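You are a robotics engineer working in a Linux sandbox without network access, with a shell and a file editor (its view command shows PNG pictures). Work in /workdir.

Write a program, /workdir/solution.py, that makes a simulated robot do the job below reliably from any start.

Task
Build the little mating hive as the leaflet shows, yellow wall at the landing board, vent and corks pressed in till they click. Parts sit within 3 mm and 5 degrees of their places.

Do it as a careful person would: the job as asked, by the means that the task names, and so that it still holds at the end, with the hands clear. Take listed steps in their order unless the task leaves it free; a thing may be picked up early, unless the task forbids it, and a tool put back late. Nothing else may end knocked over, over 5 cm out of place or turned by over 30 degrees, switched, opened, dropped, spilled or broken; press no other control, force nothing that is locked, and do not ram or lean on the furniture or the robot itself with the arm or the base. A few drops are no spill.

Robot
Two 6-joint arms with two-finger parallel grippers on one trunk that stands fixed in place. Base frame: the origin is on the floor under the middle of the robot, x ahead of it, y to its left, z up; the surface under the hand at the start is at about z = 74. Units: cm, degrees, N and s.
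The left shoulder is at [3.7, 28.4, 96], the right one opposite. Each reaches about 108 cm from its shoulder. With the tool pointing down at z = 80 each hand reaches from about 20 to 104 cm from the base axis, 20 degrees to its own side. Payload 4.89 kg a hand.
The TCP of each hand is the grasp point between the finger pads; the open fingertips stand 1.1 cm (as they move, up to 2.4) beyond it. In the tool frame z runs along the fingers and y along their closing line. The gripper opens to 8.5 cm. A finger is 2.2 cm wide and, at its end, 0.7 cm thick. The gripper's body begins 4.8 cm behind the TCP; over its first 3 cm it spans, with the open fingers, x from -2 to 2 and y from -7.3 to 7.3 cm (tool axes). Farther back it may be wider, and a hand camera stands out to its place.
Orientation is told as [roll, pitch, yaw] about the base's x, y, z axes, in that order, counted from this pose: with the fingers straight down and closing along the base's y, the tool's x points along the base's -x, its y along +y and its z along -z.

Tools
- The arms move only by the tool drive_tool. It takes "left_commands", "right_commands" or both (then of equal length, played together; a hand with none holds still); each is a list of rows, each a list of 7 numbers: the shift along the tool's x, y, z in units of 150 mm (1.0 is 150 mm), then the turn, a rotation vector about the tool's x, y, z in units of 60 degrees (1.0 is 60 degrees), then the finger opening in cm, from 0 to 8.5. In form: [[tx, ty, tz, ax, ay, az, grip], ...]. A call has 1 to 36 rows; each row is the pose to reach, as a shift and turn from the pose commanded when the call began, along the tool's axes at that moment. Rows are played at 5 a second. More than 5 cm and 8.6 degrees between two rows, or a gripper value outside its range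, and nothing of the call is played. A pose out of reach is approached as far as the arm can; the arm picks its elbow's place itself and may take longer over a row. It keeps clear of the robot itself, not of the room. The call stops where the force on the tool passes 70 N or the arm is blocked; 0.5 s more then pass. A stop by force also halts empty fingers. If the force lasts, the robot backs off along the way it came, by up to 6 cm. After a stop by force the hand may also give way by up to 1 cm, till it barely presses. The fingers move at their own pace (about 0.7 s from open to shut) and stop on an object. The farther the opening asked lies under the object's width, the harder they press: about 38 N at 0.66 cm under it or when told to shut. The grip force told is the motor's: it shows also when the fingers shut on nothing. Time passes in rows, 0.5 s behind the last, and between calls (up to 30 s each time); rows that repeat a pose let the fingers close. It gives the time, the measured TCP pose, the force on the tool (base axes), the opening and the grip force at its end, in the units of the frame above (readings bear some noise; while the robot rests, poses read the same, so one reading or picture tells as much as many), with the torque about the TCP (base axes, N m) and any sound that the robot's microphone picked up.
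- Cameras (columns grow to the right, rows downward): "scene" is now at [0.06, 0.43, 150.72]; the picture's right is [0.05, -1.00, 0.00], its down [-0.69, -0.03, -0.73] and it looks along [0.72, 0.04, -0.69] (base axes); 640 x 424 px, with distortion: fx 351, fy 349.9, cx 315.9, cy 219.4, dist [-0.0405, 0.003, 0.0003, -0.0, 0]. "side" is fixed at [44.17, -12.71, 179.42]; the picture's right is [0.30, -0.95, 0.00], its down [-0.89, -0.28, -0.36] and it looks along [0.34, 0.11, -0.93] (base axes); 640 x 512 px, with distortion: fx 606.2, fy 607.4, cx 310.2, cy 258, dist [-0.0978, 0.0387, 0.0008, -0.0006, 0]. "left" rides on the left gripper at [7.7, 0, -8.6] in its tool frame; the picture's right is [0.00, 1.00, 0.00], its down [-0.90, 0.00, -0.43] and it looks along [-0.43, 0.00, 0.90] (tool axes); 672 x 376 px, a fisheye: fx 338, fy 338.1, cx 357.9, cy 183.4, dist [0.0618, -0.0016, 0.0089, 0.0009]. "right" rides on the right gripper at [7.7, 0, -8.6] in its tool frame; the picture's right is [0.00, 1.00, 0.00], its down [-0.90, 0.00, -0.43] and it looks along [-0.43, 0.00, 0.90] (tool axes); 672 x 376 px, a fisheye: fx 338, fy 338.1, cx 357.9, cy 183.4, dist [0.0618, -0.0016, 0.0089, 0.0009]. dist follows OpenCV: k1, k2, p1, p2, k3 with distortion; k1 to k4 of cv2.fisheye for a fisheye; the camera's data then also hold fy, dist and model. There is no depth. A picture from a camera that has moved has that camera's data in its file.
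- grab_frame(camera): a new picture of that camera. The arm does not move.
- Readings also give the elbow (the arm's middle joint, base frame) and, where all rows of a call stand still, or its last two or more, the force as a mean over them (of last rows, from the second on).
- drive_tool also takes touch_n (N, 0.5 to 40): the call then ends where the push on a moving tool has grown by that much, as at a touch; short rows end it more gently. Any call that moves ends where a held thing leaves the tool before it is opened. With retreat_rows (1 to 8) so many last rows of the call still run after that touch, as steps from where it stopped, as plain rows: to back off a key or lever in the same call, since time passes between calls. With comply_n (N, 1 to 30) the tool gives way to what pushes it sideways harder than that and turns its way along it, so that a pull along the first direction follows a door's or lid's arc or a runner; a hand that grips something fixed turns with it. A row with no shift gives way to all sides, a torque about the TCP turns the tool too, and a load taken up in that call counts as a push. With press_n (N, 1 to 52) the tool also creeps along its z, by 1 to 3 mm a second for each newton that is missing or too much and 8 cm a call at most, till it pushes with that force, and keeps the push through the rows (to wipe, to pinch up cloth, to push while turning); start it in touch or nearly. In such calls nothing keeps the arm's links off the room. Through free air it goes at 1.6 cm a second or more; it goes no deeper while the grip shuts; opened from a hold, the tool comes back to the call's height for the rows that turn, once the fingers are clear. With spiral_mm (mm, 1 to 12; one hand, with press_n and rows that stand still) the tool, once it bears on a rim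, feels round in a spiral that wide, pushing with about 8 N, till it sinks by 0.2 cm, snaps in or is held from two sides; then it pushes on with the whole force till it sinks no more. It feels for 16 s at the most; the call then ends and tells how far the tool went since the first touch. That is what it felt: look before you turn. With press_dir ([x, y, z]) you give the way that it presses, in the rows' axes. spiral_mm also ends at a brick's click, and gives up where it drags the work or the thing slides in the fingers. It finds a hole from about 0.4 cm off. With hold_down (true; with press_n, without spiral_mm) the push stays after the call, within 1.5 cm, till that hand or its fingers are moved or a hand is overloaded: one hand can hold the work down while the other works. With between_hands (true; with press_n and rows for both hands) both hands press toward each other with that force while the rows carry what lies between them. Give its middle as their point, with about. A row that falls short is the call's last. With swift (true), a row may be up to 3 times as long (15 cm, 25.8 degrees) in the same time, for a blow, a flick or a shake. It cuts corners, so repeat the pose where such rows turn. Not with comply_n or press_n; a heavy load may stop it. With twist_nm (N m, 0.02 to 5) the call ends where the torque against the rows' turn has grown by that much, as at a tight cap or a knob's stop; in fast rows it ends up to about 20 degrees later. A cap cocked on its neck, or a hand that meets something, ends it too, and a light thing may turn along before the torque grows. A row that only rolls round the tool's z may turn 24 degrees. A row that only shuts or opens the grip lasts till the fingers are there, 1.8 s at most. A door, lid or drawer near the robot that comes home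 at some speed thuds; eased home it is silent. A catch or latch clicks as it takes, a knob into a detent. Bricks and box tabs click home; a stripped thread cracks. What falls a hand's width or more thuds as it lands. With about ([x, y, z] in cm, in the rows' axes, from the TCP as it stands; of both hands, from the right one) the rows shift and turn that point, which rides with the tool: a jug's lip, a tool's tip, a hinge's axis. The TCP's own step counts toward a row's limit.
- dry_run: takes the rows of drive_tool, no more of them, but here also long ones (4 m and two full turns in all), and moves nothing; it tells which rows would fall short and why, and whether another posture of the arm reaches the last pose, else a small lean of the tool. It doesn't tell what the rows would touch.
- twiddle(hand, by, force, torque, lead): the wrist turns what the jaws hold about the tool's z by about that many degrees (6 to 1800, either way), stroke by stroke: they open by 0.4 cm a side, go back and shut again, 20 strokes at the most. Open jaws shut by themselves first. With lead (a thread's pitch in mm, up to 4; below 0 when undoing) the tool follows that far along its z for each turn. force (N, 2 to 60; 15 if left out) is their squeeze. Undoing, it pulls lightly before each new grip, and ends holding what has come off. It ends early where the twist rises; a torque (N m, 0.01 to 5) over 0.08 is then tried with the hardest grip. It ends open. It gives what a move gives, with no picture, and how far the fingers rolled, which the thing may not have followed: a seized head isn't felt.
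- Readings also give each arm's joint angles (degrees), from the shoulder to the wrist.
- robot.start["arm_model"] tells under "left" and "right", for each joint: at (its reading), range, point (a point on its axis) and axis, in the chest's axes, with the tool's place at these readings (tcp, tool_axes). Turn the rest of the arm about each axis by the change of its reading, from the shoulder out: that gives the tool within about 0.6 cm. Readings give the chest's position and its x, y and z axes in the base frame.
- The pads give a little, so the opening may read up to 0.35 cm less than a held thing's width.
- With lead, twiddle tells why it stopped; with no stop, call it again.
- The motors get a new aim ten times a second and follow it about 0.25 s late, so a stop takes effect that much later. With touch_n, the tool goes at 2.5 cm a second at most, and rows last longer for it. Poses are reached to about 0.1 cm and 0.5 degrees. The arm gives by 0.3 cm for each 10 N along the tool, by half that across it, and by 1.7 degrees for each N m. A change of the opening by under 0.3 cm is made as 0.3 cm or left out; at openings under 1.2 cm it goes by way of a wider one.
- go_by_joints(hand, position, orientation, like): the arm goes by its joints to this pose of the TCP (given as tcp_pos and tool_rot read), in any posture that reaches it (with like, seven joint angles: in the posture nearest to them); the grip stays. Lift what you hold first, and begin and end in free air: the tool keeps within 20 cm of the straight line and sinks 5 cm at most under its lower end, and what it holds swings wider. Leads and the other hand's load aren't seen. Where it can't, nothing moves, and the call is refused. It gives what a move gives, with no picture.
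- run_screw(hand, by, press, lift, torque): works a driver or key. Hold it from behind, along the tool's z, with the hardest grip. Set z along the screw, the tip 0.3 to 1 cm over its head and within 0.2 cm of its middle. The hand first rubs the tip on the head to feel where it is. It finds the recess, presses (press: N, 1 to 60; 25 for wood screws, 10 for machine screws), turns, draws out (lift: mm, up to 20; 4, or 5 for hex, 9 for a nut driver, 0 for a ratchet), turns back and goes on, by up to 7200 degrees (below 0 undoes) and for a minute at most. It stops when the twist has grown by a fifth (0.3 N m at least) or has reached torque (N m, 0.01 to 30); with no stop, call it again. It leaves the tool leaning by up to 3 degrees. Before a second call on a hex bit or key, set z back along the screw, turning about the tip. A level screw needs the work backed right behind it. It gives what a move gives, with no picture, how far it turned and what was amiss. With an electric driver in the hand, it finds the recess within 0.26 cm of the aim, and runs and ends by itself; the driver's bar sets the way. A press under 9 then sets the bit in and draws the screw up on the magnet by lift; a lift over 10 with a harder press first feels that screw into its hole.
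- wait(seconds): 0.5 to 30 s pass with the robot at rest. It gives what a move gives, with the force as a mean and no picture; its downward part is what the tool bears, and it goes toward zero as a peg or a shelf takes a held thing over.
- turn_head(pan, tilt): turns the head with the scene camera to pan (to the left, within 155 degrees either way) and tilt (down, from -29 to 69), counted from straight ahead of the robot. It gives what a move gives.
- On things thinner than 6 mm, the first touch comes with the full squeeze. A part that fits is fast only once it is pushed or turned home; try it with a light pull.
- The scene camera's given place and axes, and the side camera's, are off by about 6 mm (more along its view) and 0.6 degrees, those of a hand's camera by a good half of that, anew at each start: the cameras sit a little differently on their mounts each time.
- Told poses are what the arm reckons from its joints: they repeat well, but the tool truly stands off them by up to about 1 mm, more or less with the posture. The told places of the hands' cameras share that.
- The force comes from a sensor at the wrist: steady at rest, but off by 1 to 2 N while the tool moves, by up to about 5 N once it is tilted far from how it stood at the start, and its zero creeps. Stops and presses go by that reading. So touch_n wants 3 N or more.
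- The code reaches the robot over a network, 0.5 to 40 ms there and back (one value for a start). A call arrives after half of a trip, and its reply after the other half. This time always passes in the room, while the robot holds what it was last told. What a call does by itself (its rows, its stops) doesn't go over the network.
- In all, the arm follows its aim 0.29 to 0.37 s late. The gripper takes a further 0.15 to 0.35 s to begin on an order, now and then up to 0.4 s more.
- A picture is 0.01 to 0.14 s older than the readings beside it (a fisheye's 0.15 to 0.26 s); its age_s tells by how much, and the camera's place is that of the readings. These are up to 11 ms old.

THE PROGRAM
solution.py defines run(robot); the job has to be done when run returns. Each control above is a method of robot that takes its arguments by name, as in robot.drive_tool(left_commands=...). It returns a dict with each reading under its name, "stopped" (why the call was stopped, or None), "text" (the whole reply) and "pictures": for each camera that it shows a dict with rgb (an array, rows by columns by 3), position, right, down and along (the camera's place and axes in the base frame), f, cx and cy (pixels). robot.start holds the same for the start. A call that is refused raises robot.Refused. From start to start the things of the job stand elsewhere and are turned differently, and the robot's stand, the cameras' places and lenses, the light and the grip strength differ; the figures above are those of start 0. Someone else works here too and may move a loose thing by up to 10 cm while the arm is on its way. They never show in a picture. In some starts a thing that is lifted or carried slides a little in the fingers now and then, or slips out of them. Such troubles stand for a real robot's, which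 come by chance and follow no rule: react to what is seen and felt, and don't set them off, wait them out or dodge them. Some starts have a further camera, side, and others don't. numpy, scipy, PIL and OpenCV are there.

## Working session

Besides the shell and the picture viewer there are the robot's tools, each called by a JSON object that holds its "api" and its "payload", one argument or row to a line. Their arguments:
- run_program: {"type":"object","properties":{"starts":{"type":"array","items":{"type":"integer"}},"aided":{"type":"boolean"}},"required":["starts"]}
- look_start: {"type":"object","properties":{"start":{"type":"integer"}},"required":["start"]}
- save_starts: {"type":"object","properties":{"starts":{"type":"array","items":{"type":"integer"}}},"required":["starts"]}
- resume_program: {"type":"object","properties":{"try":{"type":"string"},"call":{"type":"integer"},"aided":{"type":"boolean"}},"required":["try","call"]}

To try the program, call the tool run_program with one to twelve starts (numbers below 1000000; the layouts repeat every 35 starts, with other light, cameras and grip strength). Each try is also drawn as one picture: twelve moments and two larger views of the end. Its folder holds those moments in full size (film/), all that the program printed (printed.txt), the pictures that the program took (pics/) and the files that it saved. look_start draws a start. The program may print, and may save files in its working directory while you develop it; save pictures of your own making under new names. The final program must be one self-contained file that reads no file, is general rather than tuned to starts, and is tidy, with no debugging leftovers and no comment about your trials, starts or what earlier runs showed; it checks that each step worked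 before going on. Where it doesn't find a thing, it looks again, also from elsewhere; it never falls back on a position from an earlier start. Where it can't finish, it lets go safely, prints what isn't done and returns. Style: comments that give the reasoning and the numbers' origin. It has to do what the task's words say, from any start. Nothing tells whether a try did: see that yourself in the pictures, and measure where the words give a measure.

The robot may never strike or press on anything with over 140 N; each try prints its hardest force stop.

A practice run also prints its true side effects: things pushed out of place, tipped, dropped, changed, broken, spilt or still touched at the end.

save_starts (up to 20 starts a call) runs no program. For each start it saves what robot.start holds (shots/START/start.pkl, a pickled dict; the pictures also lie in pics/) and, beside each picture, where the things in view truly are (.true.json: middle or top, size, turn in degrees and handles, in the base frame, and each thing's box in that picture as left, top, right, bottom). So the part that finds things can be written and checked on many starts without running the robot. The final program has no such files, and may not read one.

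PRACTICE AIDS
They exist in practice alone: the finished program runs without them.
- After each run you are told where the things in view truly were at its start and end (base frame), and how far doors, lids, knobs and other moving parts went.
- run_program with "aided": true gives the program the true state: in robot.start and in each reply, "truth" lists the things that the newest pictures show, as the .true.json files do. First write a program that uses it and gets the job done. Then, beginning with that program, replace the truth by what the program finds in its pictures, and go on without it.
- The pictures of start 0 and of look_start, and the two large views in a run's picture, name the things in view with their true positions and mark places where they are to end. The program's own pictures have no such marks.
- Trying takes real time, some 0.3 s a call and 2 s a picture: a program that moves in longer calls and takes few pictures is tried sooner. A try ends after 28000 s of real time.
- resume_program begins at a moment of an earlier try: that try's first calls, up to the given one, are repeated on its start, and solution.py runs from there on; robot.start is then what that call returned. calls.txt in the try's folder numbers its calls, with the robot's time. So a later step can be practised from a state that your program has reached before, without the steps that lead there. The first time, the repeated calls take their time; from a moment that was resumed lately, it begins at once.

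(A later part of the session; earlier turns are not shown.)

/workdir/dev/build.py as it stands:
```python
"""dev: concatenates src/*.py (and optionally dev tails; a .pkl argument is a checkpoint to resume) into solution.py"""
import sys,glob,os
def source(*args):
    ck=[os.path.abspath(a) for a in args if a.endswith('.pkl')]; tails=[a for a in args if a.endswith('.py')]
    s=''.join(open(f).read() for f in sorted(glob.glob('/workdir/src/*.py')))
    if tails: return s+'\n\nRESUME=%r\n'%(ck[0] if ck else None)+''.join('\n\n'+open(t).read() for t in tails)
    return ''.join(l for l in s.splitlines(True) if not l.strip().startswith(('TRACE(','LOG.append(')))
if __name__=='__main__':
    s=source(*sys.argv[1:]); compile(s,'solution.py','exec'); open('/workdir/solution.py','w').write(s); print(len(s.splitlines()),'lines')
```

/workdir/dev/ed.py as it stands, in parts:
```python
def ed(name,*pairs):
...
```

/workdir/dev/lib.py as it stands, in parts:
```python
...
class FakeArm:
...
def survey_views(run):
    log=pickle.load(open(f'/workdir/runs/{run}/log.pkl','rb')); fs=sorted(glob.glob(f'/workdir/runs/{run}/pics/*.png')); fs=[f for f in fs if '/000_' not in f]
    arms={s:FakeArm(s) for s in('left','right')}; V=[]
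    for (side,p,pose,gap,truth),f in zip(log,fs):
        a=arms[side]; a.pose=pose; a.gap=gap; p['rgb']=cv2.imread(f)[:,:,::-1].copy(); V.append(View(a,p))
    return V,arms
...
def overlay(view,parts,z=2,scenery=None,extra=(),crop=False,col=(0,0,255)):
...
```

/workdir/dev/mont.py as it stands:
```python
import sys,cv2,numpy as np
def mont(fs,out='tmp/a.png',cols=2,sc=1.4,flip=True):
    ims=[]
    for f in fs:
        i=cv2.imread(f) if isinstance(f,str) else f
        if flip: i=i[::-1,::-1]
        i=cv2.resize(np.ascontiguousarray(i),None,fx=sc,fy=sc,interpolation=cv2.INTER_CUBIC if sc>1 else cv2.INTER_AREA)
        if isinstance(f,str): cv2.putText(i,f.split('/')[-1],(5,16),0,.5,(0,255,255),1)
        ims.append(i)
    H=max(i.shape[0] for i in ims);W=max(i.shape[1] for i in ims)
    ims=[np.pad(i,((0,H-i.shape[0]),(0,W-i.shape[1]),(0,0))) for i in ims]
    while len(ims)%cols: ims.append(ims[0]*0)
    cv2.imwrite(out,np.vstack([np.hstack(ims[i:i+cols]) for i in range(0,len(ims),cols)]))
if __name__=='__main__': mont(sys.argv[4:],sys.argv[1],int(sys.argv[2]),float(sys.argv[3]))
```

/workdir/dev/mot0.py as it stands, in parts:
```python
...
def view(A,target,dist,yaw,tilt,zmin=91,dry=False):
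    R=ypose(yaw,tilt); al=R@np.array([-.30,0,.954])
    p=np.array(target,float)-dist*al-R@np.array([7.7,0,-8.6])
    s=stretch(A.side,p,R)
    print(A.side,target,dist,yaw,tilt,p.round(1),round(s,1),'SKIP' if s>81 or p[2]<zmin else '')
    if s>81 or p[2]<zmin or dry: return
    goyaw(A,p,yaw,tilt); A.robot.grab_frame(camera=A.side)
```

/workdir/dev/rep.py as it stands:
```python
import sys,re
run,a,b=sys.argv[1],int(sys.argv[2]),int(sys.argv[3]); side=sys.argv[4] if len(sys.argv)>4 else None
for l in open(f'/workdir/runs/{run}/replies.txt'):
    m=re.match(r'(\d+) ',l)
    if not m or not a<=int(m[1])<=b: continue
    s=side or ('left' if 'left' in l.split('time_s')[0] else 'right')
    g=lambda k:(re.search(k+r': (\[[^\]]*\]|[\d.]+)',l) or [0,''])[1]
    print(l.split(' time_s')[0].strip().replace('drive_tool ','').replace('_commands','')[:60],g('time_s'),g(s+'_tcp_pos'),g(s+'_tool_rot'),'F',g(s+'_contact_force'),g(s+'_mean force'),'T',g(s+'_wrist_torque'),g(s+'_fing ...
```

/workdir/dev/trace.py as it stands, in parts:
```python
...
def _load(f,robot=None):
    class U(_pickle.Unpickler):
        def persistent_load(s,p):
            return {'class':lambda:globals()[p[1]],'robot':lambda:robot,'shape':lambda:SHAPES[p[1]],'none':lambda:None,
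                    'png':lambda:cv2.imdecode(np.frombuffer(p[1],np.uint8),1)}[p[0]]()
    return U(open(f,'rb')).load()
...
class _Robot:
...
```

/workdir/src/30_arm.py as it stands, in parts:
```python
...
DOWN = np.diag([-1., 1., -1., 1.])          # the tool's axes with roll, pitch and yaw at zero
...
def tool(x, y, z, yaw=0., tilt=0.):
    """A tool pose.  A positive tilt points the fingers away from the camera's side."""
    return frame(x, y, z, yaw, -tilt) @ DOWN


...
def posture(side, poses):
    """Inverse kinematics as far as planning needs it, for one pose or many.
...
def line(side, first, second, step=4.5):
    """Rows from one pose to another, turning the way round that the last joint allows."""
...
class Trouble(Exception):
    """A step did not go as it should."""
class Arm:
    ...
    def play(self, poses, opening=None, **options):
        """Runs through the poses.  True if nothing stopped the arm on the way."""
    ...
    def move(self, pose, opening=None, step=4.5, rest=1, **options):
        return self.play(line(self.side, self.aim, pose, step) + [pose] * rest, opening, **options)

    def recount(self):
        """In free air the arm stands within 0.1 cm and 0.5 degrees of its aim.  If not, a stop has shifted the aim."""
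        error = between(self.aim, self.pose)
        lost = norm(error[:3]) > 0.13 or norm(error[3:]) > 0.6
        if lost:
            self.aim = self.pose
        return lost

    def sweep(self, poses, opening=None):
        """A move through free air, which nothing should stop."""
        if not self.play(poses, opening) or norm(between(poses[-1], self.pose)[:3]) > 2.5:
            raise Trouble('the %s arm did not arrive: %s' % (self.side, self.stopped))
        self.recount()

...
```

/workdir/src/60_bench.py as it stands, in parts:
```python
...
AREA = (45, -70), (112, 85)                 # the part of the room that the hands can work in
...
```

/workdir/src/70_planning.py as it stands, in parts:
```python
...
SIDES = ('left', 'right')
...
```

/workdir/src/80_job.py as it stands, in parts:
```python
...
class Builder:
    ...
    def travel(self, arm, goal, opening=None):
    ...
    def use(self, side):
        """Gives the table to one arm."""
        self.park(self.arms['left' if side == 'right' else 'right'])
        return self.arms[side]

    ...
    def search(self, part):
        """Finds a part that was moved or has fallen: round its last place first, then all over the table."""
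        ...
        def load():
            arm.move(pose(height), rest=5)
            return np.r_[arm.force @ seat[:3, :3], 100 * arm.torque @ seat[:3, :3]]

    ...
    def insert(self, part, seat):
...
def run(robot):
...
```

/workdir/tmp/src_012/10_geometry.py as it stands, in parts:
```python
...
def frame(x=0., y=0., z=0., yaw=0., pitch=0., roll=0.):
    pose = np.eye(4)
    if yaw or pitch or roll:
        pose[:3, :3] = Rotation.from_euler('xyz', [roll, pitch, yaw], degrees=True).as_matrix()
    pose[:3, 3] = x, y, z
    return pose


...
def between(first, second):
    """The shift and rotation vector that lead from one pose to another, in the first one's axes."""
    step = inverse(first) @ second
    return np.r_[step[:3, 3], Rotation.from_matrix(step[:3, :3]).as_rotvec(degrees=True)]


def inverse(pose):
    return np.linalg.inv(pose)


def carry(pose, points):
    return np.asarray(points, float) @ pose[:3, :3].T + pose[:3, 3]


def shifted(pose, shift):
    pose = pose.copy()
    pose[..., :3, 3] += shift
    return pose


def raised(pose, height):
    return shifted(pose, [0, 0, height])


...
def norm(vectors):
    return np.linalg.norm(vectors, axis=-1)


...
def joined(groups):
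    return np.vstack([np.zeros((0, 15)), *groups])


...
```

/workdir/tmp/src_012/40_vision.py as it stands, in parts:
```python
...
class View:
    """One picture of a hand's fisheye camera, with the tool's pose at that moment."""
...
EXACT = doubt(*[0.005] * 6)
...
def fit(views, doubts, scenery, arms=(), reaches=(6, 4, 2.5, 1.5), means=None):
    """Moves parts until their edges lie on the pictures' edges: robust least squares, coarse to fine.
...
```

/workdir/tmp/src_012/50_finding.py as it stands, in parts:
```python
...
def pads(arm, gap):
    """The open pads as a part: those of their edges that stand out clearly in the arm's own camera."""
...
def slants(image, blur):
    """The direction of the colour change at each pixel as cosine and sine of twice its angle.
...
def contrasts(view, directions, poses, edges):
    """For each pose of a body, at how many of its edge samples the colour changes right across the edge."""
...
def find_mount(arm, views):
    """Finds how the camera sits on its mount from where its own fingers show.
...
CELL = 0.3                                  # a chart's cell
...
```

View /workdir/tmp/a.png

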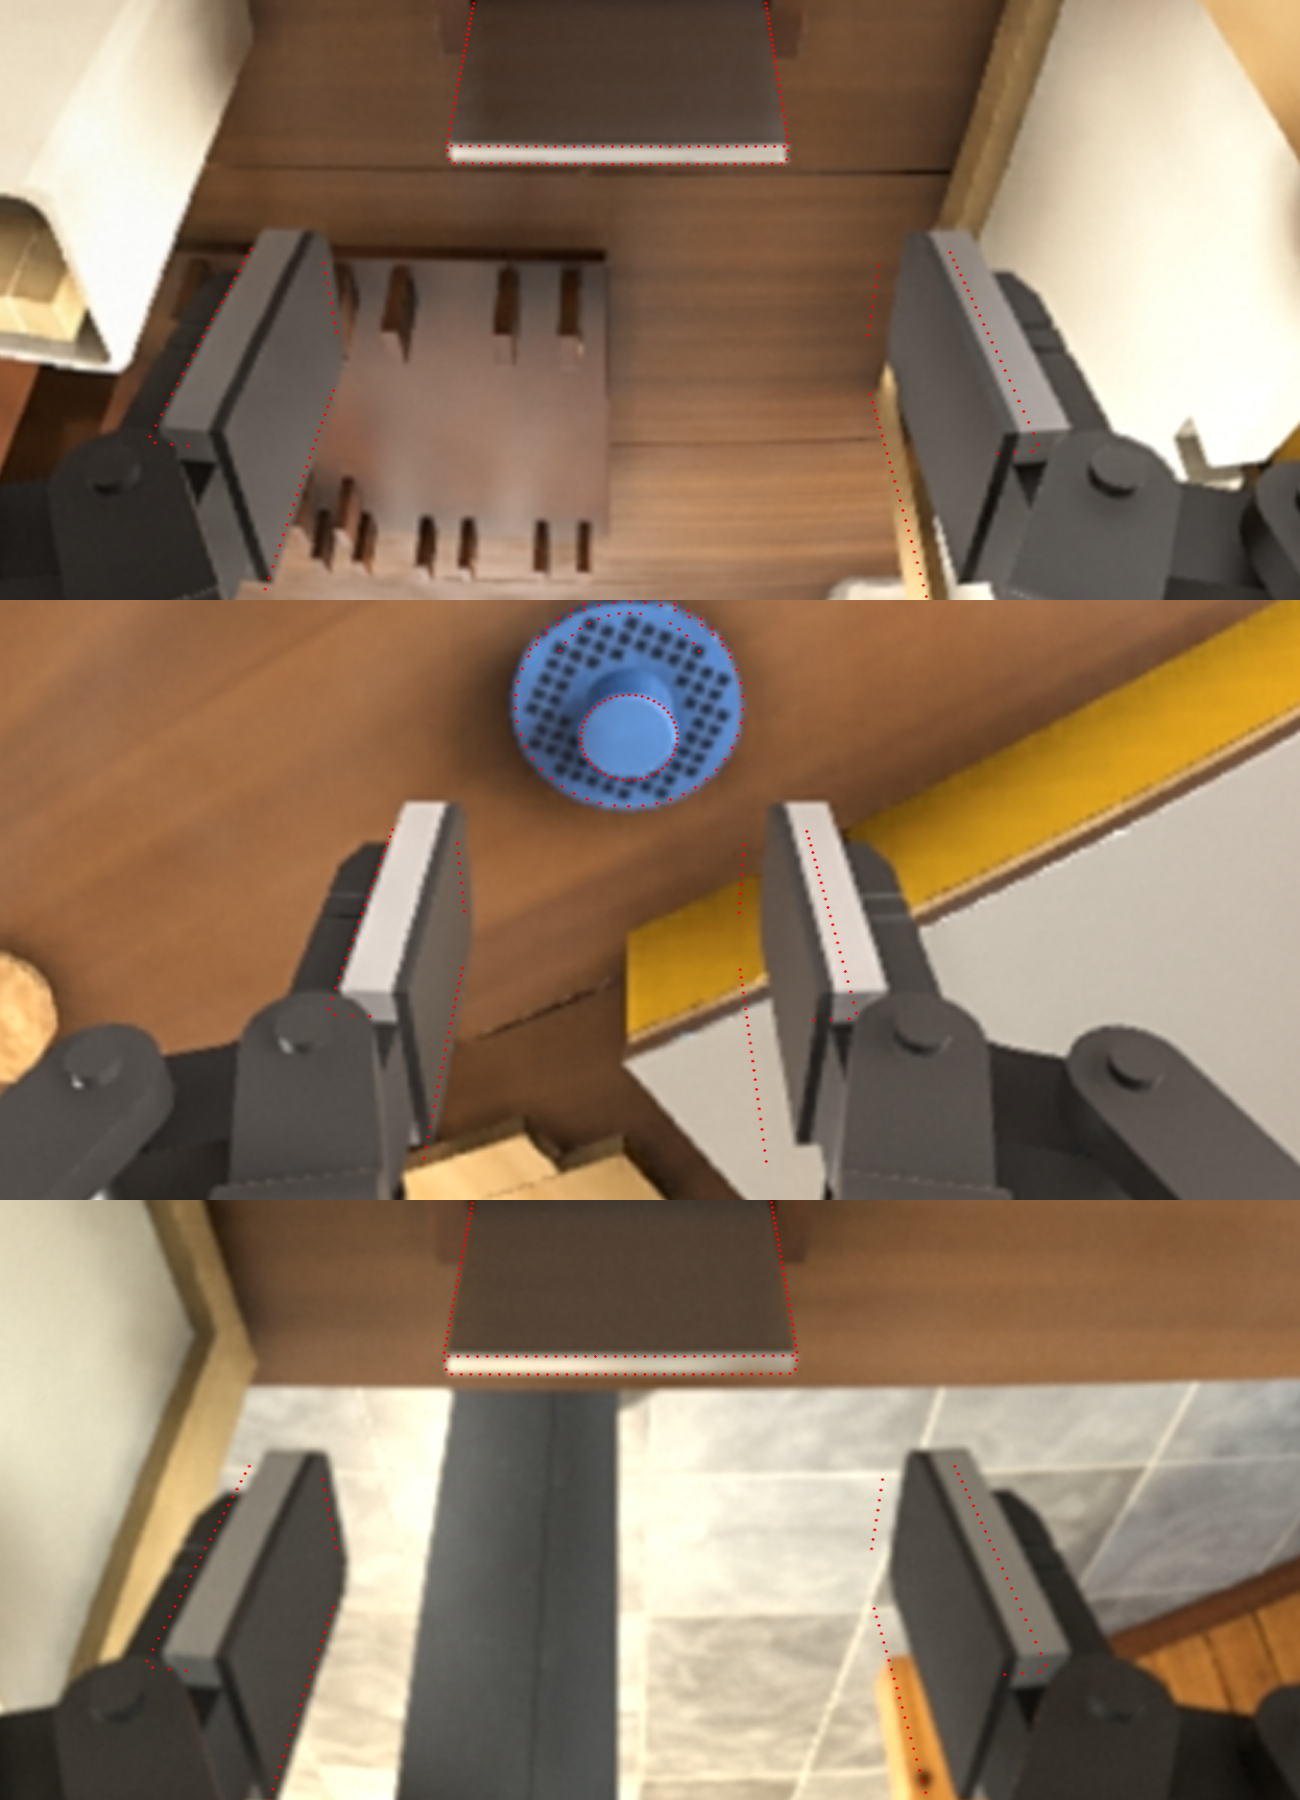

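```bash
cd /workdir; cat tmp/d2.py; cat > tmp/q.py <<'E'
from lib import *
import lib
ims=[]
for s in range(12):
    V,arms=survey_views(f'009_start{s}')
    f=sorted(glob.glob(f'runs/013_start{s}/ck*.pkl'))[0]; B=lib._load(f)
    for side,a in arms.items():
        own=[v for v in V if v.arm is a][:4]; p=find_mount(a,own); m=a.mount.copy()
        print(s,side,m,'%.2f'%p.support,B.arms[side].mount)
        if s in(11,0) and side=='left':
            v=own[0]
            ims.append(overlay(v,[p],z=3,scenery=B.bench.scenery)[600:1100,450:1750])
            a.mount=B.arms[side].mount
            ims.append(overlay(v,[p],z=3,scenery=B.bench.scenery)[600:1100,450:1750])
mont(ims,'tmp/a.png',1,1,False)
E
./py tmp/q.py
```

```text
from lib import *
import lib
cal=pickle.load(open('tmp/cal12.pkl','rb')); ims=[]
for s in map(int,sys.argv[2:]):
    lib.LOG=[]
    V,arms=survey_views(f'009_start{s}'); t=time.time()
    F=[find_mount(a,[v for v in V if v.arm is a]) for a in arms.values()]
    for a in arms.values(): a.cast=find_cast([v for v in V if v.arm is a])
    B=Bench(); B.take_stock(V,F); T=[Part(n,p) for n,p in cal[s][1]]
    if sys.argv[1]=='v': print(*lib.LOG)
    bad=[]
    for q in T:
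        ok=[norm(q.pose[:2,3]-P.pose[:2,3])<.4 and (q.name in('cork','vent') or abs(wrap((heading(q.pose)-heading(P.pose))*(1 if q.name in('floor','white wall','yellow wall') else 2)))<5) for P in B.named(q.name)]
        if not any(ok): bad.append(q.name)
    print(s,'%.1f'%(time.time()-t),'missing',B.missing(),'bad',bad,*['%d'%(100*p.support) for p in B.parts+F],[p.pose[:2,3].round(0) for p in B.named('cork')])
    pickle.dump(B,open(f'tmp/bench{s}.pkl','wb'))
0 left [ 0.16 -0.12  0.27 -0.02  0.07  0.07] 0.67 [ 0.23 -0.12  0.23 -0.17 -0.13  0.11]
0 right [-0.05  0.11  0.14 -0.01 -0.06 -0.14] 0.68 [-0.09  0.12  0.08 -0.13  0.03 -0.27]
1 left [ 0.19  0.22  0.28  0.04  0.11 -0.06] 0.76 [ 0.18  0.26  0.17  0.01  0.19 -0.15]
1 right [ 0.28  0.3  -0.57  0.02  0.22 -0.  ] 0.65 [ 0.26  0.33 -0.62  0.06  0.23 -0.09]
2 left [-0.05  0.1  -0.16 -0.03  0.08 -0.06] 0.67 [-0.06  0.15 -0.29 -0.18  0.21 -0.08]
2 right [ 0.02  0.25 -0.09 -0.06  0.19  0.16] 0.64 [-0.02  0.24 -0.13 -0.25  0.24  0.22]
3 left [ 0.04  0.13  0.04 -0.01 -0.06 -0.22] 0.66 [ 0.06  0.15 -0.05 -0.16 -0.14 -0.13]
3 right [-0.02 -0.06  0.75  0.04 -0.02 -0.04] 0.63 [-0.02 -0.03  0.7   0.06 -0.03 -0.13]
4 left [-0.37  0.22  0.17  0.01 -0.15  0.  ] 0.69 [-0.39  0.23  0.07 -0.17 -0.24 -0.21]
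4 right [-0.43 -0.46 -0.05  0.02 -0.03  0.08] 0.43 [-0.1  -0.21  0.67 -0.2  -0.31 -0.16]
5 left [-0.19  0.31  0.2   0.04  0.15  0.04] 0.65 [-0.22  0.38  0.11  0.19  0.2  -0.02]
5 right [-0.07 -0.17 -0.31  0.14  0.17  0.14] 0.60 [-0.11 -0.2  -0.31  0.03  0.33  0.13]
6 left [-0.2   0.25  0.37 -0.18 -0.15 -0.06] 0.62 [-0.18  0.16  0.31 -0.87 -0.25  0.06]
6 right [-0.06  0.05 -0.15  0.16  0.16  0.09] 0.78 [-0.07  0.06 -0.2   0.33  0.19  0.11]
7 left [-0.02 -0.21  0.47  0.22 -0.08  0.05] 0.64 [ 0.01 -0.18  0.42  0.26 -0.21  0.03]
7 right [-0.19  0.19 -0.27  0.05  0.03  0.04] 0.70 [-0.15  0.24 -0.34  0.01 -0.1   0.19]
8 left [ 0.18 -0.09  0.48  0.01  0.21  0.14] 0.65 [ 0.15 -0.06  0.38 -0.1   0.26  0.07]
8 right [0.22 0.23 0.2  0.04 0.12 0.07] 0.55 [ 0.21  0.21  0.19 -0.1   0.16  0.03]
9 left [ 0.19 -0.11  0.43  0.08 -0.17 -0.24] 0.74 [ 0.17 -0.04  0.26  0.16 -0.14 -0.29]
9 right [-0.3   0.21 -0.01 -0.02  0.2   0.21] 0.76 [-0.36  0.27 -0.07  0.17  0.4   0.08]
10 left [ 0.41 -0.08 -0.09  0.19 -0.06  0.01] 0.60 [ 0.43 -0.08 -0.14  0.12 -0.24  0.01]
10 right [ 0.01  0.35 -0.45 -0.07 -0.09 -0.05] 0.47 [ 0.02  0.4  -0.45  0.06 -0.21 -0.33]
11 left [-0.05  0.16  0.24 -0.06  0.03  0.01] 0.72 [ 0.19 -0.08 -0.03 -0.08 -0.15 -0.11]
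11 right [-0.24  0.69  0.05 -0.07  0.02  0.12] 0.63 [-0.28  0.73 -0.03  0.14  0.23  0.17]
```

View /workdir/tmp/a.png

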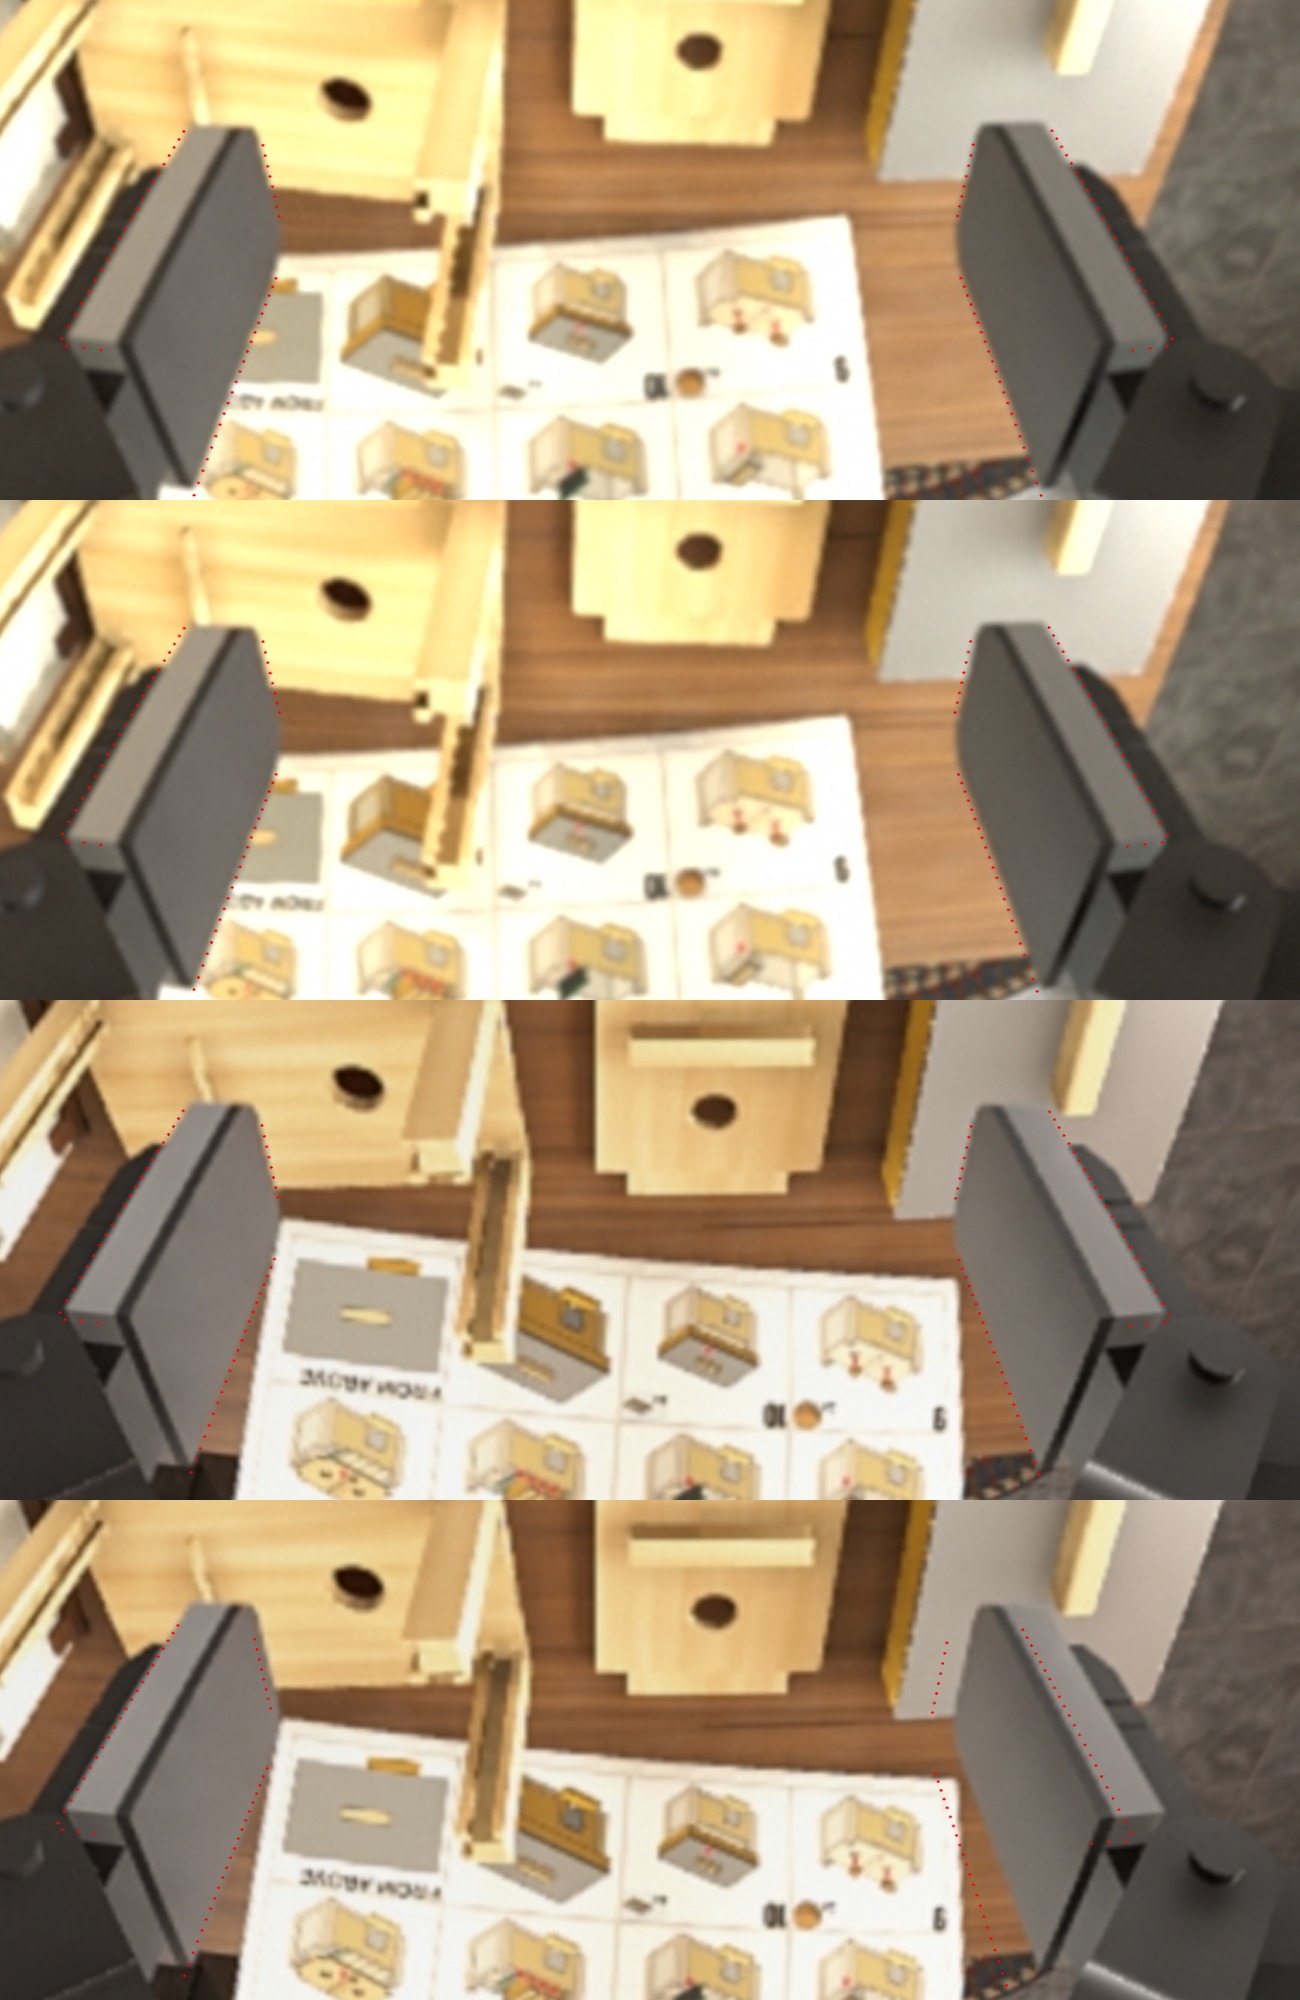

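```bash
cd /workdir; cat > tmp/q.py <<'E'
from lib import *
import lib
R={}
for f in sorted(glob.glob('runs/013_start0/v[0-9]*.pkl'))[::2]:
    B,v,p,b=lib._load(f)
    R.setdefault(v.arm.side,[]).append((f[-20:],inverse(v.tool)@v.told,v.picture.get('age_s')))
for s,L in R.items():
    ref=np.median([T[:3,3] for _,T,_ in L],0); T0=min(L,key=lambda x:norm(x[1][:3,3]-ref))[1]
    print(s,ref)
    for f,T,a in L:
        e=between(np.eye(4),T@inverse(T0))
        if norm(e[:3])>.04: print(f,e,a)
    print(len(L))
E
./py tmp/q.py
```

```text
right [ 7.73  0.05 -8.52]
start0/v020_vent.pkl [ 0.02 -0.03 -0.03  0.03 -0.03 -0.09] 0.229
start0/v031_vent.pkl [ 0.01 -0.04 -0.02  0.08 -0.01 -0.08] 0.22
tart0/v049_floor.pkl [-0.15 -0.04  0.02  0.02  0.03 -0.09] 0.221
t0/v109_end_wall.pkl [-0.08  0.04 -0.02  0.02 -0.01 -0.05] 0.235
t0/v127_end_wall.pkl [-0.06  0.05 -0.01 -0.01  0.01 -0.05] 0.207
t0/v129_end_wall.pkl [ 0.05 -0.06 -0.03  0.06 -0.03 -0.05] 0.221
tart0/v135_floor.pkl [-0.04  0.02 -0.    0.06  0.02  0.01] 0.234
tart0/v158_floor.pkl [-0.01  0.05 -0.02  0.04 -0.01 -0.05] 0.234
v186_yellow_wall.pkl [ 0.05 -0.04 -0.02  0.09 -0.02  0.01] 0.225
v192_yellow_wall.pkl [ 0.04 -0.05 -0.04  0.08 -0.01  0.  ] 0.22
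v215_yellow_wall.pkl [ 0.06 -0.05 -0.03 -0.05 -0.02 -0.08] 0.237
art0/v246_feeder.pkl [ 0.04 -0.06 -0.02  0.04 -0.04 -0.03] 0.217
tart0/v252_floor.pkl [-0.07  0.04 -0.02  0.02 -0.08 -0.06] 0.219
tart0/v282_floor.pkl [-0.08  0.01  0.02 -0.01 -0.05 -0.06] 0.232
t0/v291_excluder.pkl [-0.06  0.06  0.    0.05 -0.05 -0.07] 0.207
t0/v311_excluder.pkl [-0.08  0.05 -0.01 -0.01 -0.05  0.02] 0.232
tart0/v313_frame.pkl [ 0.06 -0.05 -0.06  0.02 -0.01 -0.01] 0.227
tart0/v319_frame.pkl [-0.06  0.03 -0.03 -0.01 -0.06 -0.02] 0.224
tart0/v339_frame.pkl [-0.02  0.04  0.   -0.01 -0.04 -0.06] 0.233
tart0/v347_floor.pkl [-0.05  0.05 -0.02 -0.02 -0.06 -0.06] 0.219
tart0/v366_floor.pkl [-0.05  0.05 -0.03  0.01 -0.06 -0.07] 0.239
tart0/v368_frame.pkl [ 0.05 -0.06 -0.    0.01 -0.02 -0.08] 0.231
tart0/v374_frame.pkl [-0.06  0.05 -0.    0.03 -0.01 -0.  ] 0.232
tart0/v397_frame.pkl [-0.09  0.06 -0.04  0.02 -0.08 -0.02] 0.21
tart0/v405_floor.pkl [-0.08  0.05  0.    0.02 -0.02 -0.04] 0.238
tart0/v428_floor.pkl [-0.08  0.01 -0.02  0.06 -0.01  0.  ] 0.228
31
left [ 7.57 -0.08 -8.58]
tart0/v063_floor.pkl [ 0.04  0.19 -0.02  0.1  -0.01 -0.03] 0.192
tart0/v225_floor.pkl [ 0.03  0.18 -0.01  0.04 -0.   -0.04] 0.209
tart0/v243_floor.pkl [ 0.03  0.21  0.02  0.1  -0.02 -0.05] 0.177
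v431_crown_board.pkl [ 0.    0.2  -0.03 -0.01 -0.01 -0.04] 0.194
tart0/v437_floor.pkl [-0.    0.17  0.01  0.03 -0.06 -0.03] 0.205
tart0/v457_floor.pkl [-0.03  0.17 -0.01  0.05 -0.01  0.01] 0.204
start0/v490_cork.pkl [-0.01 -0.05 -0.01  0.07 -0.   -0.02] 0.199
start0/v490_roof.pkl [-0.01 -0.05 -0.01  0.07 -0.   -0.02] 0.199
start0/v500_cork.pkl [-0.06  0.04 -0.03  0.02 -0.04 -0.02] 0.206
16
```

```bash
cd /workdir; ls runs/013_start11/pics | head -14; cat runs/013_start11/pics/$(ls runs/013_start11/pics | grep json | sed -n 5p); ./py dev/rep.py 013_start11 1 6 left | cut -c1-150
```

```text
000_left.json
000_left.png
000_right.json
000_right.png
000_scene.json
000_scene.png
000_side.json
000_side.png
004_left.json
004_left.png
006_left.json
006_left.png
009_left.json
009_left.png
{"position": [56.1, 22.07, 116.02], "right": [-0.001, 1.0, 0.005], "down": [0.8618, -0.0017, 0.5073], "along": [0.5073, 0.0048, -0.8617], "f": 338.0, "cx": 357.9, "cy": 183.4, "fy": 338.1, "dist": [0.0618, -0.0016, 0.0089, 0.0009], "model": "fisheye", "age_s": 0.248}1 {'right': 14} 3.5 [53.93, 15.28, 107.61] [0.0, 0.0, 0.0] F [-0.2, -0.3, -0.1] [-0.2, -0.13, -0.2] T [0.03, -0.03, -0.01] 8.53 0.0 , tilt: [3.7, 42.2
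2 {'left': 8} 5.9 [64.44, 21.96, 108.15] [0.3, -4.9, 0.0] F [-0.2, -0.1, -0.6] [0.16, 0.04, -0.26] T [0.0, -0.04, 0.0] 8.53 0.0 , tilt: [3.7, 42.2]
3 grab_frame {'camera': 'left'} taken    F   T    
4 {'left': 8} 8.2 [79.4, 21.96, 109.17] [0.1, -11.9, 0.0] F [-0.2, 0.2, 0.0] [0.24, 0.05, 0.27] T [-0.05, -0.03, 0.0] 8.53 0.0 , tilt: [3.7, 42.2]
5 grab_frame {'camera': 'left'} taken    F   T    
6 {'left': 10} 11.0 [79.35, 51.96, 109.2] [0.1, -11.9, 0.0] F [0.0, -0.3, -0.1] [-0.08, 0.16, -0.04] T [0.02, -0.02, 0.0] 8.53 0.0 , tilt: [3.7, 42.2]
```

```bash
cd /workdir; cat >> dev/lib.py <<'E'
def run_views(run,first=0,last=9999,gap=8.53):
    """Views from a run's pics folder (tool pose from the camera's told pose)."""
    import re
    s=int(run.split('start')[-1]); arms={k:FakeArm(k) for k in SIDES}; nom={}; V=[]
    def pic(f):
        p=json.load(open(f)); p['rgb']=cv2.imread(f[:-4]+'png')[:,:,::-1].copy(); return p
    ck=sorted(glob.glob(f'/workdir/runs/{run}/ck*.pkl'))
    for k,a in arms.items():
        a.pose,a.gap=np.eye(4),gap; t=View(a,pic(f'/workdir/runs/{run}/pics/000_{k}.json')).told
        st=pickle.load(open(f'/workdir/shots/{s}/start.pkl','rb')); r=st[k+'_tool_rot']
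        nom[k]=inverse(frame(*st[k+'_tcp_pos'],r[2],r[1],r[0])@DOWN)@t
    for f in sorted(glob.glob(f'/workdir/runs/{run}/pics/*.json')):
        n,k=re.search(r'(\d+)_(\w+)\.json',f).groups()
        if int(n)>max(first,0) and int(n)<=last and k in arms:
            v=View(arms[k],pic(f)); v.tool=v.told@inverse(nom[k]); v.n=int(n); V.append(v)
    return V,arms
E
cat > tmp/q.py <<'E'
from lib import *
import lib
def fm(arm,views):
    fingers, steps = pads(arm, views[0].gap), np.arange(-1.1, 1.11, 0.1)
    shifts = np.array(list(itertools.product(steps, repeat=3)))
    poses = shifted(np.tile(views[0].tool, (len(shifts), 1, 1)), -shifts @ views[0].told[:3, :3].T)
    arm.mount = np.zeros(6)
    scores = contrasts(views[0], slants(np.mean([view.image for view in views], 0), 1.0), poses, fingers.shape.edges)
    tried=[];out=[]
    for i in np.argsort(-scores)[:400]:
        if all(norm(shifts[i]-t)>.25 for t in tried) and len(tried)<8:
            tried.append(shifts[i]); arm.mount=np.r_[shifts[i],0,0,0]
            fit(views, {fingers: EXACT}, lambda view, part: joined([]), [arm], reaches=(3, 2, 1.5))
            out.append((round(fingers.support,2),int(scores[i]),arm.mount[:3].copy()))
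    return out
for s in range(12):
    V,arms=run_views(f'013_start{s}',0,30)
    for side,a in arms.items():
        own=[v for v in V if v.arm is a][:4]; o=fm(a,own); b=max(o,key=lambda x:x[0])
        print(s,side,'first',*o[0],'best',*b,[x[0] for x in o])
E
./py tmp/q.py | sed 's/np.float64//g'
```

```text
0 left first 0.77 71 [ 0.16 -0.13  0.25] best 0.77 71 [ 0.16 -0.13  0.25] [(0.77), (0.47), (0.77), (0.47), (0.42), (0.47), (0.39), (0.65)]
0 right first 0.78 73 [-0.06  0.12  0.11] best 0.79 58 [-0.06  0.12  0.1 ] [(0.78), (0.78), (0.48), (0.79), (0.47), (0.61), (0.59), (0.47)]
1 left first 0.79 76 [0.17 0.18 0.25] best 0.79 76 [0.17 0.18 0.25] [(0.79), (0.79), (0.48), (0.68), (0.78), (0.48), (0.41), (0.39)]
1 right first 0.74 72 [ 0.27  0.31 -0.58] best 0.74 72 [ 0.27  0.31 -0.58] [(0.74), (0.73), (0.74), (0.46), (0.47), (0.6), (0.53), (0.54)]
2 left first 0.79 68 [-0.06  0.07 -0.22] best 0.79 68 [-0.06  0.07 -0.22] [(0.79), (0.48), (0.79), (0.4), (0.48), (0.79), (0.47), (0.62)]
2 right first 0.73 64 [ 0.01  0.25 -0.15] best 0.73 64 [ 0.01  0.25 -0.15] [(0.73), (0.72), (0.47), (0.43), (0.73), (0.72), (0.41), (0.43)]
3 left first 0.79 65 [ 0.03  0.1  -0.03] best 0.8 53 [ 0.02  0.11 -0.05] [(0.79), (0.51), (0.78), (0.46), (0.8), (0.41), (0.51), (0.46)]
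3 right first 0.79 71 [-0.01 -0.09  0.71] best 0.79 71 [-0.01 -0.09  0.71] [(0.79), (0.65), (0.47), (0.63), (0.45), (0.48), (0.47), (0.6)]
4 left first 0.75 73 [-0.37  0.2   0.13] best 0.75 73 [-0.37  0.2   0.13] [(0.75), (0.47), (0.62), (0.74), (0.46), (0.38), (0.55), (0.4)]
4 right first 0.47 69 [-0.43 -0.49 -0.12] best 0.84 66 [-0.13 -0.23  0.64] [(0.47), (0.84), (0.52), (0.5), (0.43), (0.49), (0.47), (0.42)]
5 left first 0.74 77 [-0.21  0.31  0.18] best 0.75 55 [-0.21  0.31  0.18] [(0.74), (0.74), (0.49), (0.74), (0.48), (0.6), (0.75), (0.4)]
5 right first 0.76 66 [-0.08 -0.23 -0.26] best 0.76 66 [-0.08 -0.23 -0.26] [(0.76), (0.46), (0.76), (0.64), (0.47), (0.39), (0.46), (0.58)]
6 left first 0.77 71 [-0.25  0.17  0.33] best 0.77 71 [-0.25  0.17  0.33] [(0.77), (0.48), (0.49), (0.77), (0.48), (0.41), (0.48), (0.77)]
6 right first 0.82 78 [-0.06  0.04 -0.16] best 0.82 78 [-0.06  0.04 -0.16] [(0.82), (0.48), (0.82), (0.42), (0.71), (0.49), (0.41), (0.64)]
7 left first 0.46 61 [-0.39 -0.37 -0.38] best 0.71 60 [-0.03 -0.19  0.4 ] [(0.46), (0.71), (0.45), (0.71), (0.46), (0.68), (0.38), (0.38)]
7 right first 0.77 64 [-0.16  0.2  -0.29] best 0.77 64 [-0.16  0.2  -0.29] [(0.77), (0.47), (0.47), (0.42), (0.77), (0.42), (0.77), (0.39)]
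8 left first 0.76 71 [ 0.18 -0.08  0.43] best 0.77 62 [ 0.18 -0.07  0.42] [(0.76), (0.48), (0.77), (0.76), (0.58), (0.48), (0.41), (0.63)]
8 right first 0.74 74 [0.2  0.2  0.16] best 0.74 74 [0.2  0.2  0.16] [(0.74), (0.74), (0.42), (0.62), (0.46), (0.45), (0.4), (0.74)]
9 left first 0.78 80 [ 0.2  -0.11  0.41] best 0.78 80 [ 0.2  -0.11  0.41] [(0.78), (0.67), (0.78), (0.48), (0.49), (0.45), (0.66), (0.48)]
9 right first 0.82 73 [-0.33  0.22 -0.06] best 0.82 73 [-0.33  0.22 -0.06] [(0.82), (0.82), (0.47), (0.51), (0.75), (0.51), (0.61), (0.63)]
10 left first 0.72 74 [ 0.37 -0.15 -0.07] best 0.72 74 [ 0.37 -0.15 -0.07] [(0.72), (0.71), (0.46), (0.72), (0.46), (0.46), (0.6), (0.58)]
10 right first 0.79 67 [-0.02  0.36 -0.42] best 0.79 67 [-0.02  0.36 -0.42] [(0.79), (0.78), (0.47), (0.62), (0.79), (0.58), (0.47), (0.4)]
11 left first 0.49 64 [ 0.22  0.06 -0.39] best 0.78 62 [-0.06  0.13  0.25] [(0.49), (0.78), (0.47), (0.78), (0.42), (0.41), (0.63), (0.48)]
11 right first 0.72 62 [-0.27  0.68  0.03] best 0.72 62 [-0.27  0.68  0.03] [(0.72), (0.42), (0.71), (0.46), (0.43), (0.59), (0.42), (0.51)]
```

```bash
cd /workdir; cp -r src tmp/src_013; cat > tmp/e.py <<'E'
import sys; sys.path.insert(0,'dev')
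from ed import ed
ed('30',('    def sweep(self','    def line_up'),'''    def sweep(self, poses, opening=None):
        """A move through free air, which nothing should stop.  It ends at rest, so that a picture can follow."""
        goal = poses[-1]
        for _ in range(3):
            if not self.play(poses + [goal] * 4, opening):
                break
            self.recount()
            if norm(between(goal, self.aim)[:3]) < 0.7:
                return
            poses = line(self.side, self.aim, goal, 2.0)
        raise Trouble('the %s arm did not arrive: %s' % (self.side, self.stopped))

    def rise(self, height):
        self.sweep(line(self.side, self.aim, raised(self.aim, height), 2.0))

''','If not, a stop has shifted the aim.','If not, a stop or a press has shifted the aim.',
'''        lost = norm(error[:3]) > 0.13''','''        lost = norm(error[:3]) > 0.13''',
"self.move(pose, step=2.0) or","self.move(pose, step=2.0, rest=2) or")
ed('80','arm.sweep(rows + [goal], opening)','arm.sweep(rows or [goal], opening)')
ed('50',('    arm.mount[:3] = shifts[scores.argmax()]','    return fingers'),'''    # A pad has several parallel edges, so the fit starts from a number of good shifts that lie apart.
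    results = []
    for _ in range(10):
        start = shifts[scores.argmax()]
        scores[norm(shifts - start) < 0.25] = -np.inf
        arm.mount = np.r_[start, 0, 0, 0]
        fit(views, {fingers: EXACT}, lambda view, part: joined([]), [arm], reaches=(3, 2, 1.5, 1.5))
        results.append((fingers.support, arm.mount))
    fingers.support, arm.mount = max(results, key=lambda result: result[0])
''')
ed('60',('        corners = [carry(part.pose, list','        table = cv2.fill'),'''        outline = np.vstack([patch, *[(part.pose[:2, 3] - AREA[0]) / CELL for part in self.parts]])
''',('        strange = cv2.morph','        # Each foreign'),'''        self.margins = cv2.distanceTransform(table, cv2.DIST_L2, 5) * CELL
        strange = cv2.morphologyEx(np.uint8(seen & (share < 0.15) & (self.margins > 1.5)), cv2.MORPH_OPEN, np.ones((5, 5)))
''')
E
./py tmp/e.py; cat dev/ed.py
cat > dev/x_reach.py <<'E'
def run(robot):
    robot=_Robot(robot); B=Builder(robot); arm=B.use('right')
    for z,tilt in ((97,0),(92,30)):
        def pose(r): return tool(6+r*np.cos(.3),-42+r*np.sin(.3),z,20,tilt)
        rs=np.arange(70,115,.02); st=np.array([posture('right',pose(r))[0] for r in rs])
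        B.travel(arm,pose(rs[np.searchsorted(st,76)]))
        for want in (79,80,80.5,81,81.3,81.6,82,82.5,79):
            P=pose(rs[np.searchsorted(st,want)])
            row=between(arm.aim,P); d=robot.dry_run(right_commands=[[*map(float,row[:3]/15),*map(float,row[3:]/60),8.5]])
            arm.play([P]*4); t=robot.wait(seconds=.5)['text']
            print(want,between(P,arm.pose),re.search(r'right_joint angles: (.*)',t)[1],d['text'][:150].replace('\n',' '),arm.stopped)
        arm.recount()
E
./py dev/build.py dev/trace.py dev/x_reach.py
```

```text
def ed(name,*pairs):
    import glob
    p=glob.glob('/workdir/src/%s*.py'%name)[0] if name[0].isdigit() else '/workdir/'+name; s=open(p).read()
    for a,b in zip(pairs[::2],pairs[1::2]):
        if isinstance(a,tuple):
            i=s.index(a[0]); j=s.index(a[1],i) if a[1] else len(s); s=s[:i]+b+s[j:]
        else:
            assert s.count(a)==1,(s.count(a),a); s=s.replace(a,b)
    open(p,'w').write(s)
1726 lines
```

{"api": "run_program", "payload": {
  "starts": [8]
}}

```text
start 8: the program ran to its end; ended at 56 s after 57 calls; force stops 0; side effects: none; picture: runs/014_start8/film.png
truly, at the start (base frame, cm): hive floor middle [82.2, 7.1, 80.9], turned 176.0 degrees; yellow front wall middle [84.2, -15.3, 79.3], turned 180.0 degrees; white long wall middle [84.2, -11.1, 79.3], turned -180.0 degrees; end wall middle [77.8, -19.9, 79.3], turned -90.0 degrees; end wall middle [90.6, -19.9, 79.3], turned -90.0 degrees; comb frame middle [87.0, -26.8, 80.0], turned -90.0 degrees; comb frame middle [87.0, -30.4, 80.0], turned -90.0 degrees; comb frame middle [87.0, -34.0, 80.0], turned -90.0 degrees; comb frame middle [87.0, -37.6, 80.0], turned -90.0 degrees; queen excluder middle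 [75.8, -32.2, 79.4], turned 0.0 degrees; feeder tub middle [69.5, -46.0, 78.7], turned -102.0 degrees; entrance gate middle [65.2, -9.0, 77.2], turned -90.0 degrees; crown board middle [84.4, 25.2, 75.1], turned 2.0 degrees; hive roof middle [80.8, 43.0, 76.9], turned 3.0 degrees; vent insert middle [103.1, -7.6, 75.0], turned -156.0 degrees; cork stopper middle [62.6, 5.5, 75.0], turned -4.0 degrees
truly, at the end (base frame, cm): hive floor middle [82.2, 7.1, 80.9], turned 176.0 degrees; yellow front wall middle [84.2, -15.3, 79.3], turned 180.0 degrees; white long wall middle [84.2, -11.1, 79.3], turned -180.0 degrees; end wall middle [77.8, -19.9, 79.3], turned -90.0 degrees; end wall middle [90.6, -19.9, 79.3], turned -90.0 degrees; comb frame middle [87.0, -26.8, 80.0], turned -90.0 degrees; comb frame middle [87.0, -30.4, 80.0], turned -90.0 degrees; comb frame middle [87.0, -34.0, 80.0], turned -90.0 degrees; comb frame middle [87.0, -37.6, 80.0], turned -90.0 degrees; queen excluder middle [75.8, -32.2, 79.4], turned 0.0 degrees; feeder tub middle [69.5, -46.0, 78.7], turned -102.0 degrees; entrance gate middle [65.2, -9.0, 77.2], turned -90.0 degrees; crown board middle [84.4, 25.2, 75.1], turned 2.0 degrees; hive roof middle [80.8, 43.0, 76.9], turned 3.0 degrees; vent insert middle [103.1, -7.6, 75.0], turned -156.0 degrees; cork stopper middle [62.6, 5.5, 75.0], turned -4.0 degrees
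79 [-0.02  0.02  0.04  0.1   0.2   0.2 ] [8.3, 57.2, 0.0, 29.5, 86.6, 90.1, -11.5] every row is in reach None
80 [-0.04  0.04 -0.02  0.1   0.2   0.2 ] [8.4, 60.5, 0.0, 23.1, 83.5, 90.1, -11.4] every row is in reach None
80.5 [-0.02 -0.02  0.07  0.1   0.2   0.2 ] [8.4, 62.4, 0.0, 19.6, 81.8, 90.1, -11.4] every row is in reach None
81 [-0.07  0.02  0.03  0.1   0.2   0.2 ] [8.5, 64.9, 0.0, 14.5, 79.3, 90.1, -11.3] every row is in reach None
81.3 [0.01 0.06 0.04 0.1  0.2  0.2 ] [8.5, 66.2, 0.0, 11.9, 78.0, 90.1, -11.3] every row is in reach None
81.6 [-0.04  0.02  0.    0.1   0.2   0.2 ] [8.5, 69.9, 0.0, 4.4, 74.1, 90.1, -11.2] every row is in reach None
82 [ 0.1  -0.05  0.06  0.2  -0.3   0.2 ] [8.5, 70.3, 0.0, 3.7, 74.4, 90.2, -11.2] every row is in reach None
82.5 [ 0.62 -0.02  0.06  0.2  -0.3   0.2 ] [8.5, 70.3, 0.0, 3.7, 74.4, 90.2, -11.2] right hand would fall short: row 1 (row 1: joint 3 at its end (1 is at the shoulder); short by 0.7 cm and 0.0 degrees; no clear posture reaches the la None
79 [ 0.65 -0.01  0.05  0.2  -0.3   0.2 ] [8.2, 54.9, 0.0, 34.1, 89.4, 90.2, -11.6] every row is in reach None
79 [ 0.01  0.05  0.05 -0.1  -0.    0.  ] [8.0, 66.8, 0.0, 30.1, 126.3, 84.0, -10.4] every row is in reach None
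80 [-0.01  0.13  0.04 -0.1  -0.    0.  ] [8.2, 69.8, 0.0, 24.0, 123.3, 84.0, -10.3] every row is in reach None
80.5 [ 0.09  0.12  0.   -0.1  -0.    0.  ] [8.2, 71.3, 0.0, 21.1, 121.8, 84.1, -10.3] every row is in reach None
81 [ 0.02  0.14  0.01 -0.1  -0.    0.  ] [8.3, 73.7, 0.0, 16.2, 119.3, 84.1, -10.2] every row is in reach None
81.3 [ 0.02  0.16  0.01 -0.1  -0.    0.  ] [8.3, 75.2, 0.0, 13.0, 117.7, 84.1, -10.2] every row is in reach None
81.6 [-0.01  0.14  0.02 -0.1  -0.    0.  ] [8.4, 77.7, 0.0, 7.9, 115.0, 84.1, -10.2] every row is in reach None
82 [ 0.2   0.09 -0.06 -0.1  -0.    0.  ] [8.3, 80.6, 0.0, 2.1, 112.1, 84.1, -10.2] every row is in reach None
82.5 [ 0.63  0.12 -0.31 -0.1  -0.    0.  ] [8.3, 80.6, 0.0, 2.1, 112.1, 84.1, -10.2] right hand would fall short: row 1 (row 1: joint 3 at its end (1 is at the shoulder); short by 0.7 cm and 0.0 degrees; no clear posture reaches the la None
79 [ 0.61  0.11 -0.3  -0.1  -0.    0.  ] [8.0, 65.1, 0.0, 33.6, 128.1, 84.0, -10.5] every row is in reach None
```

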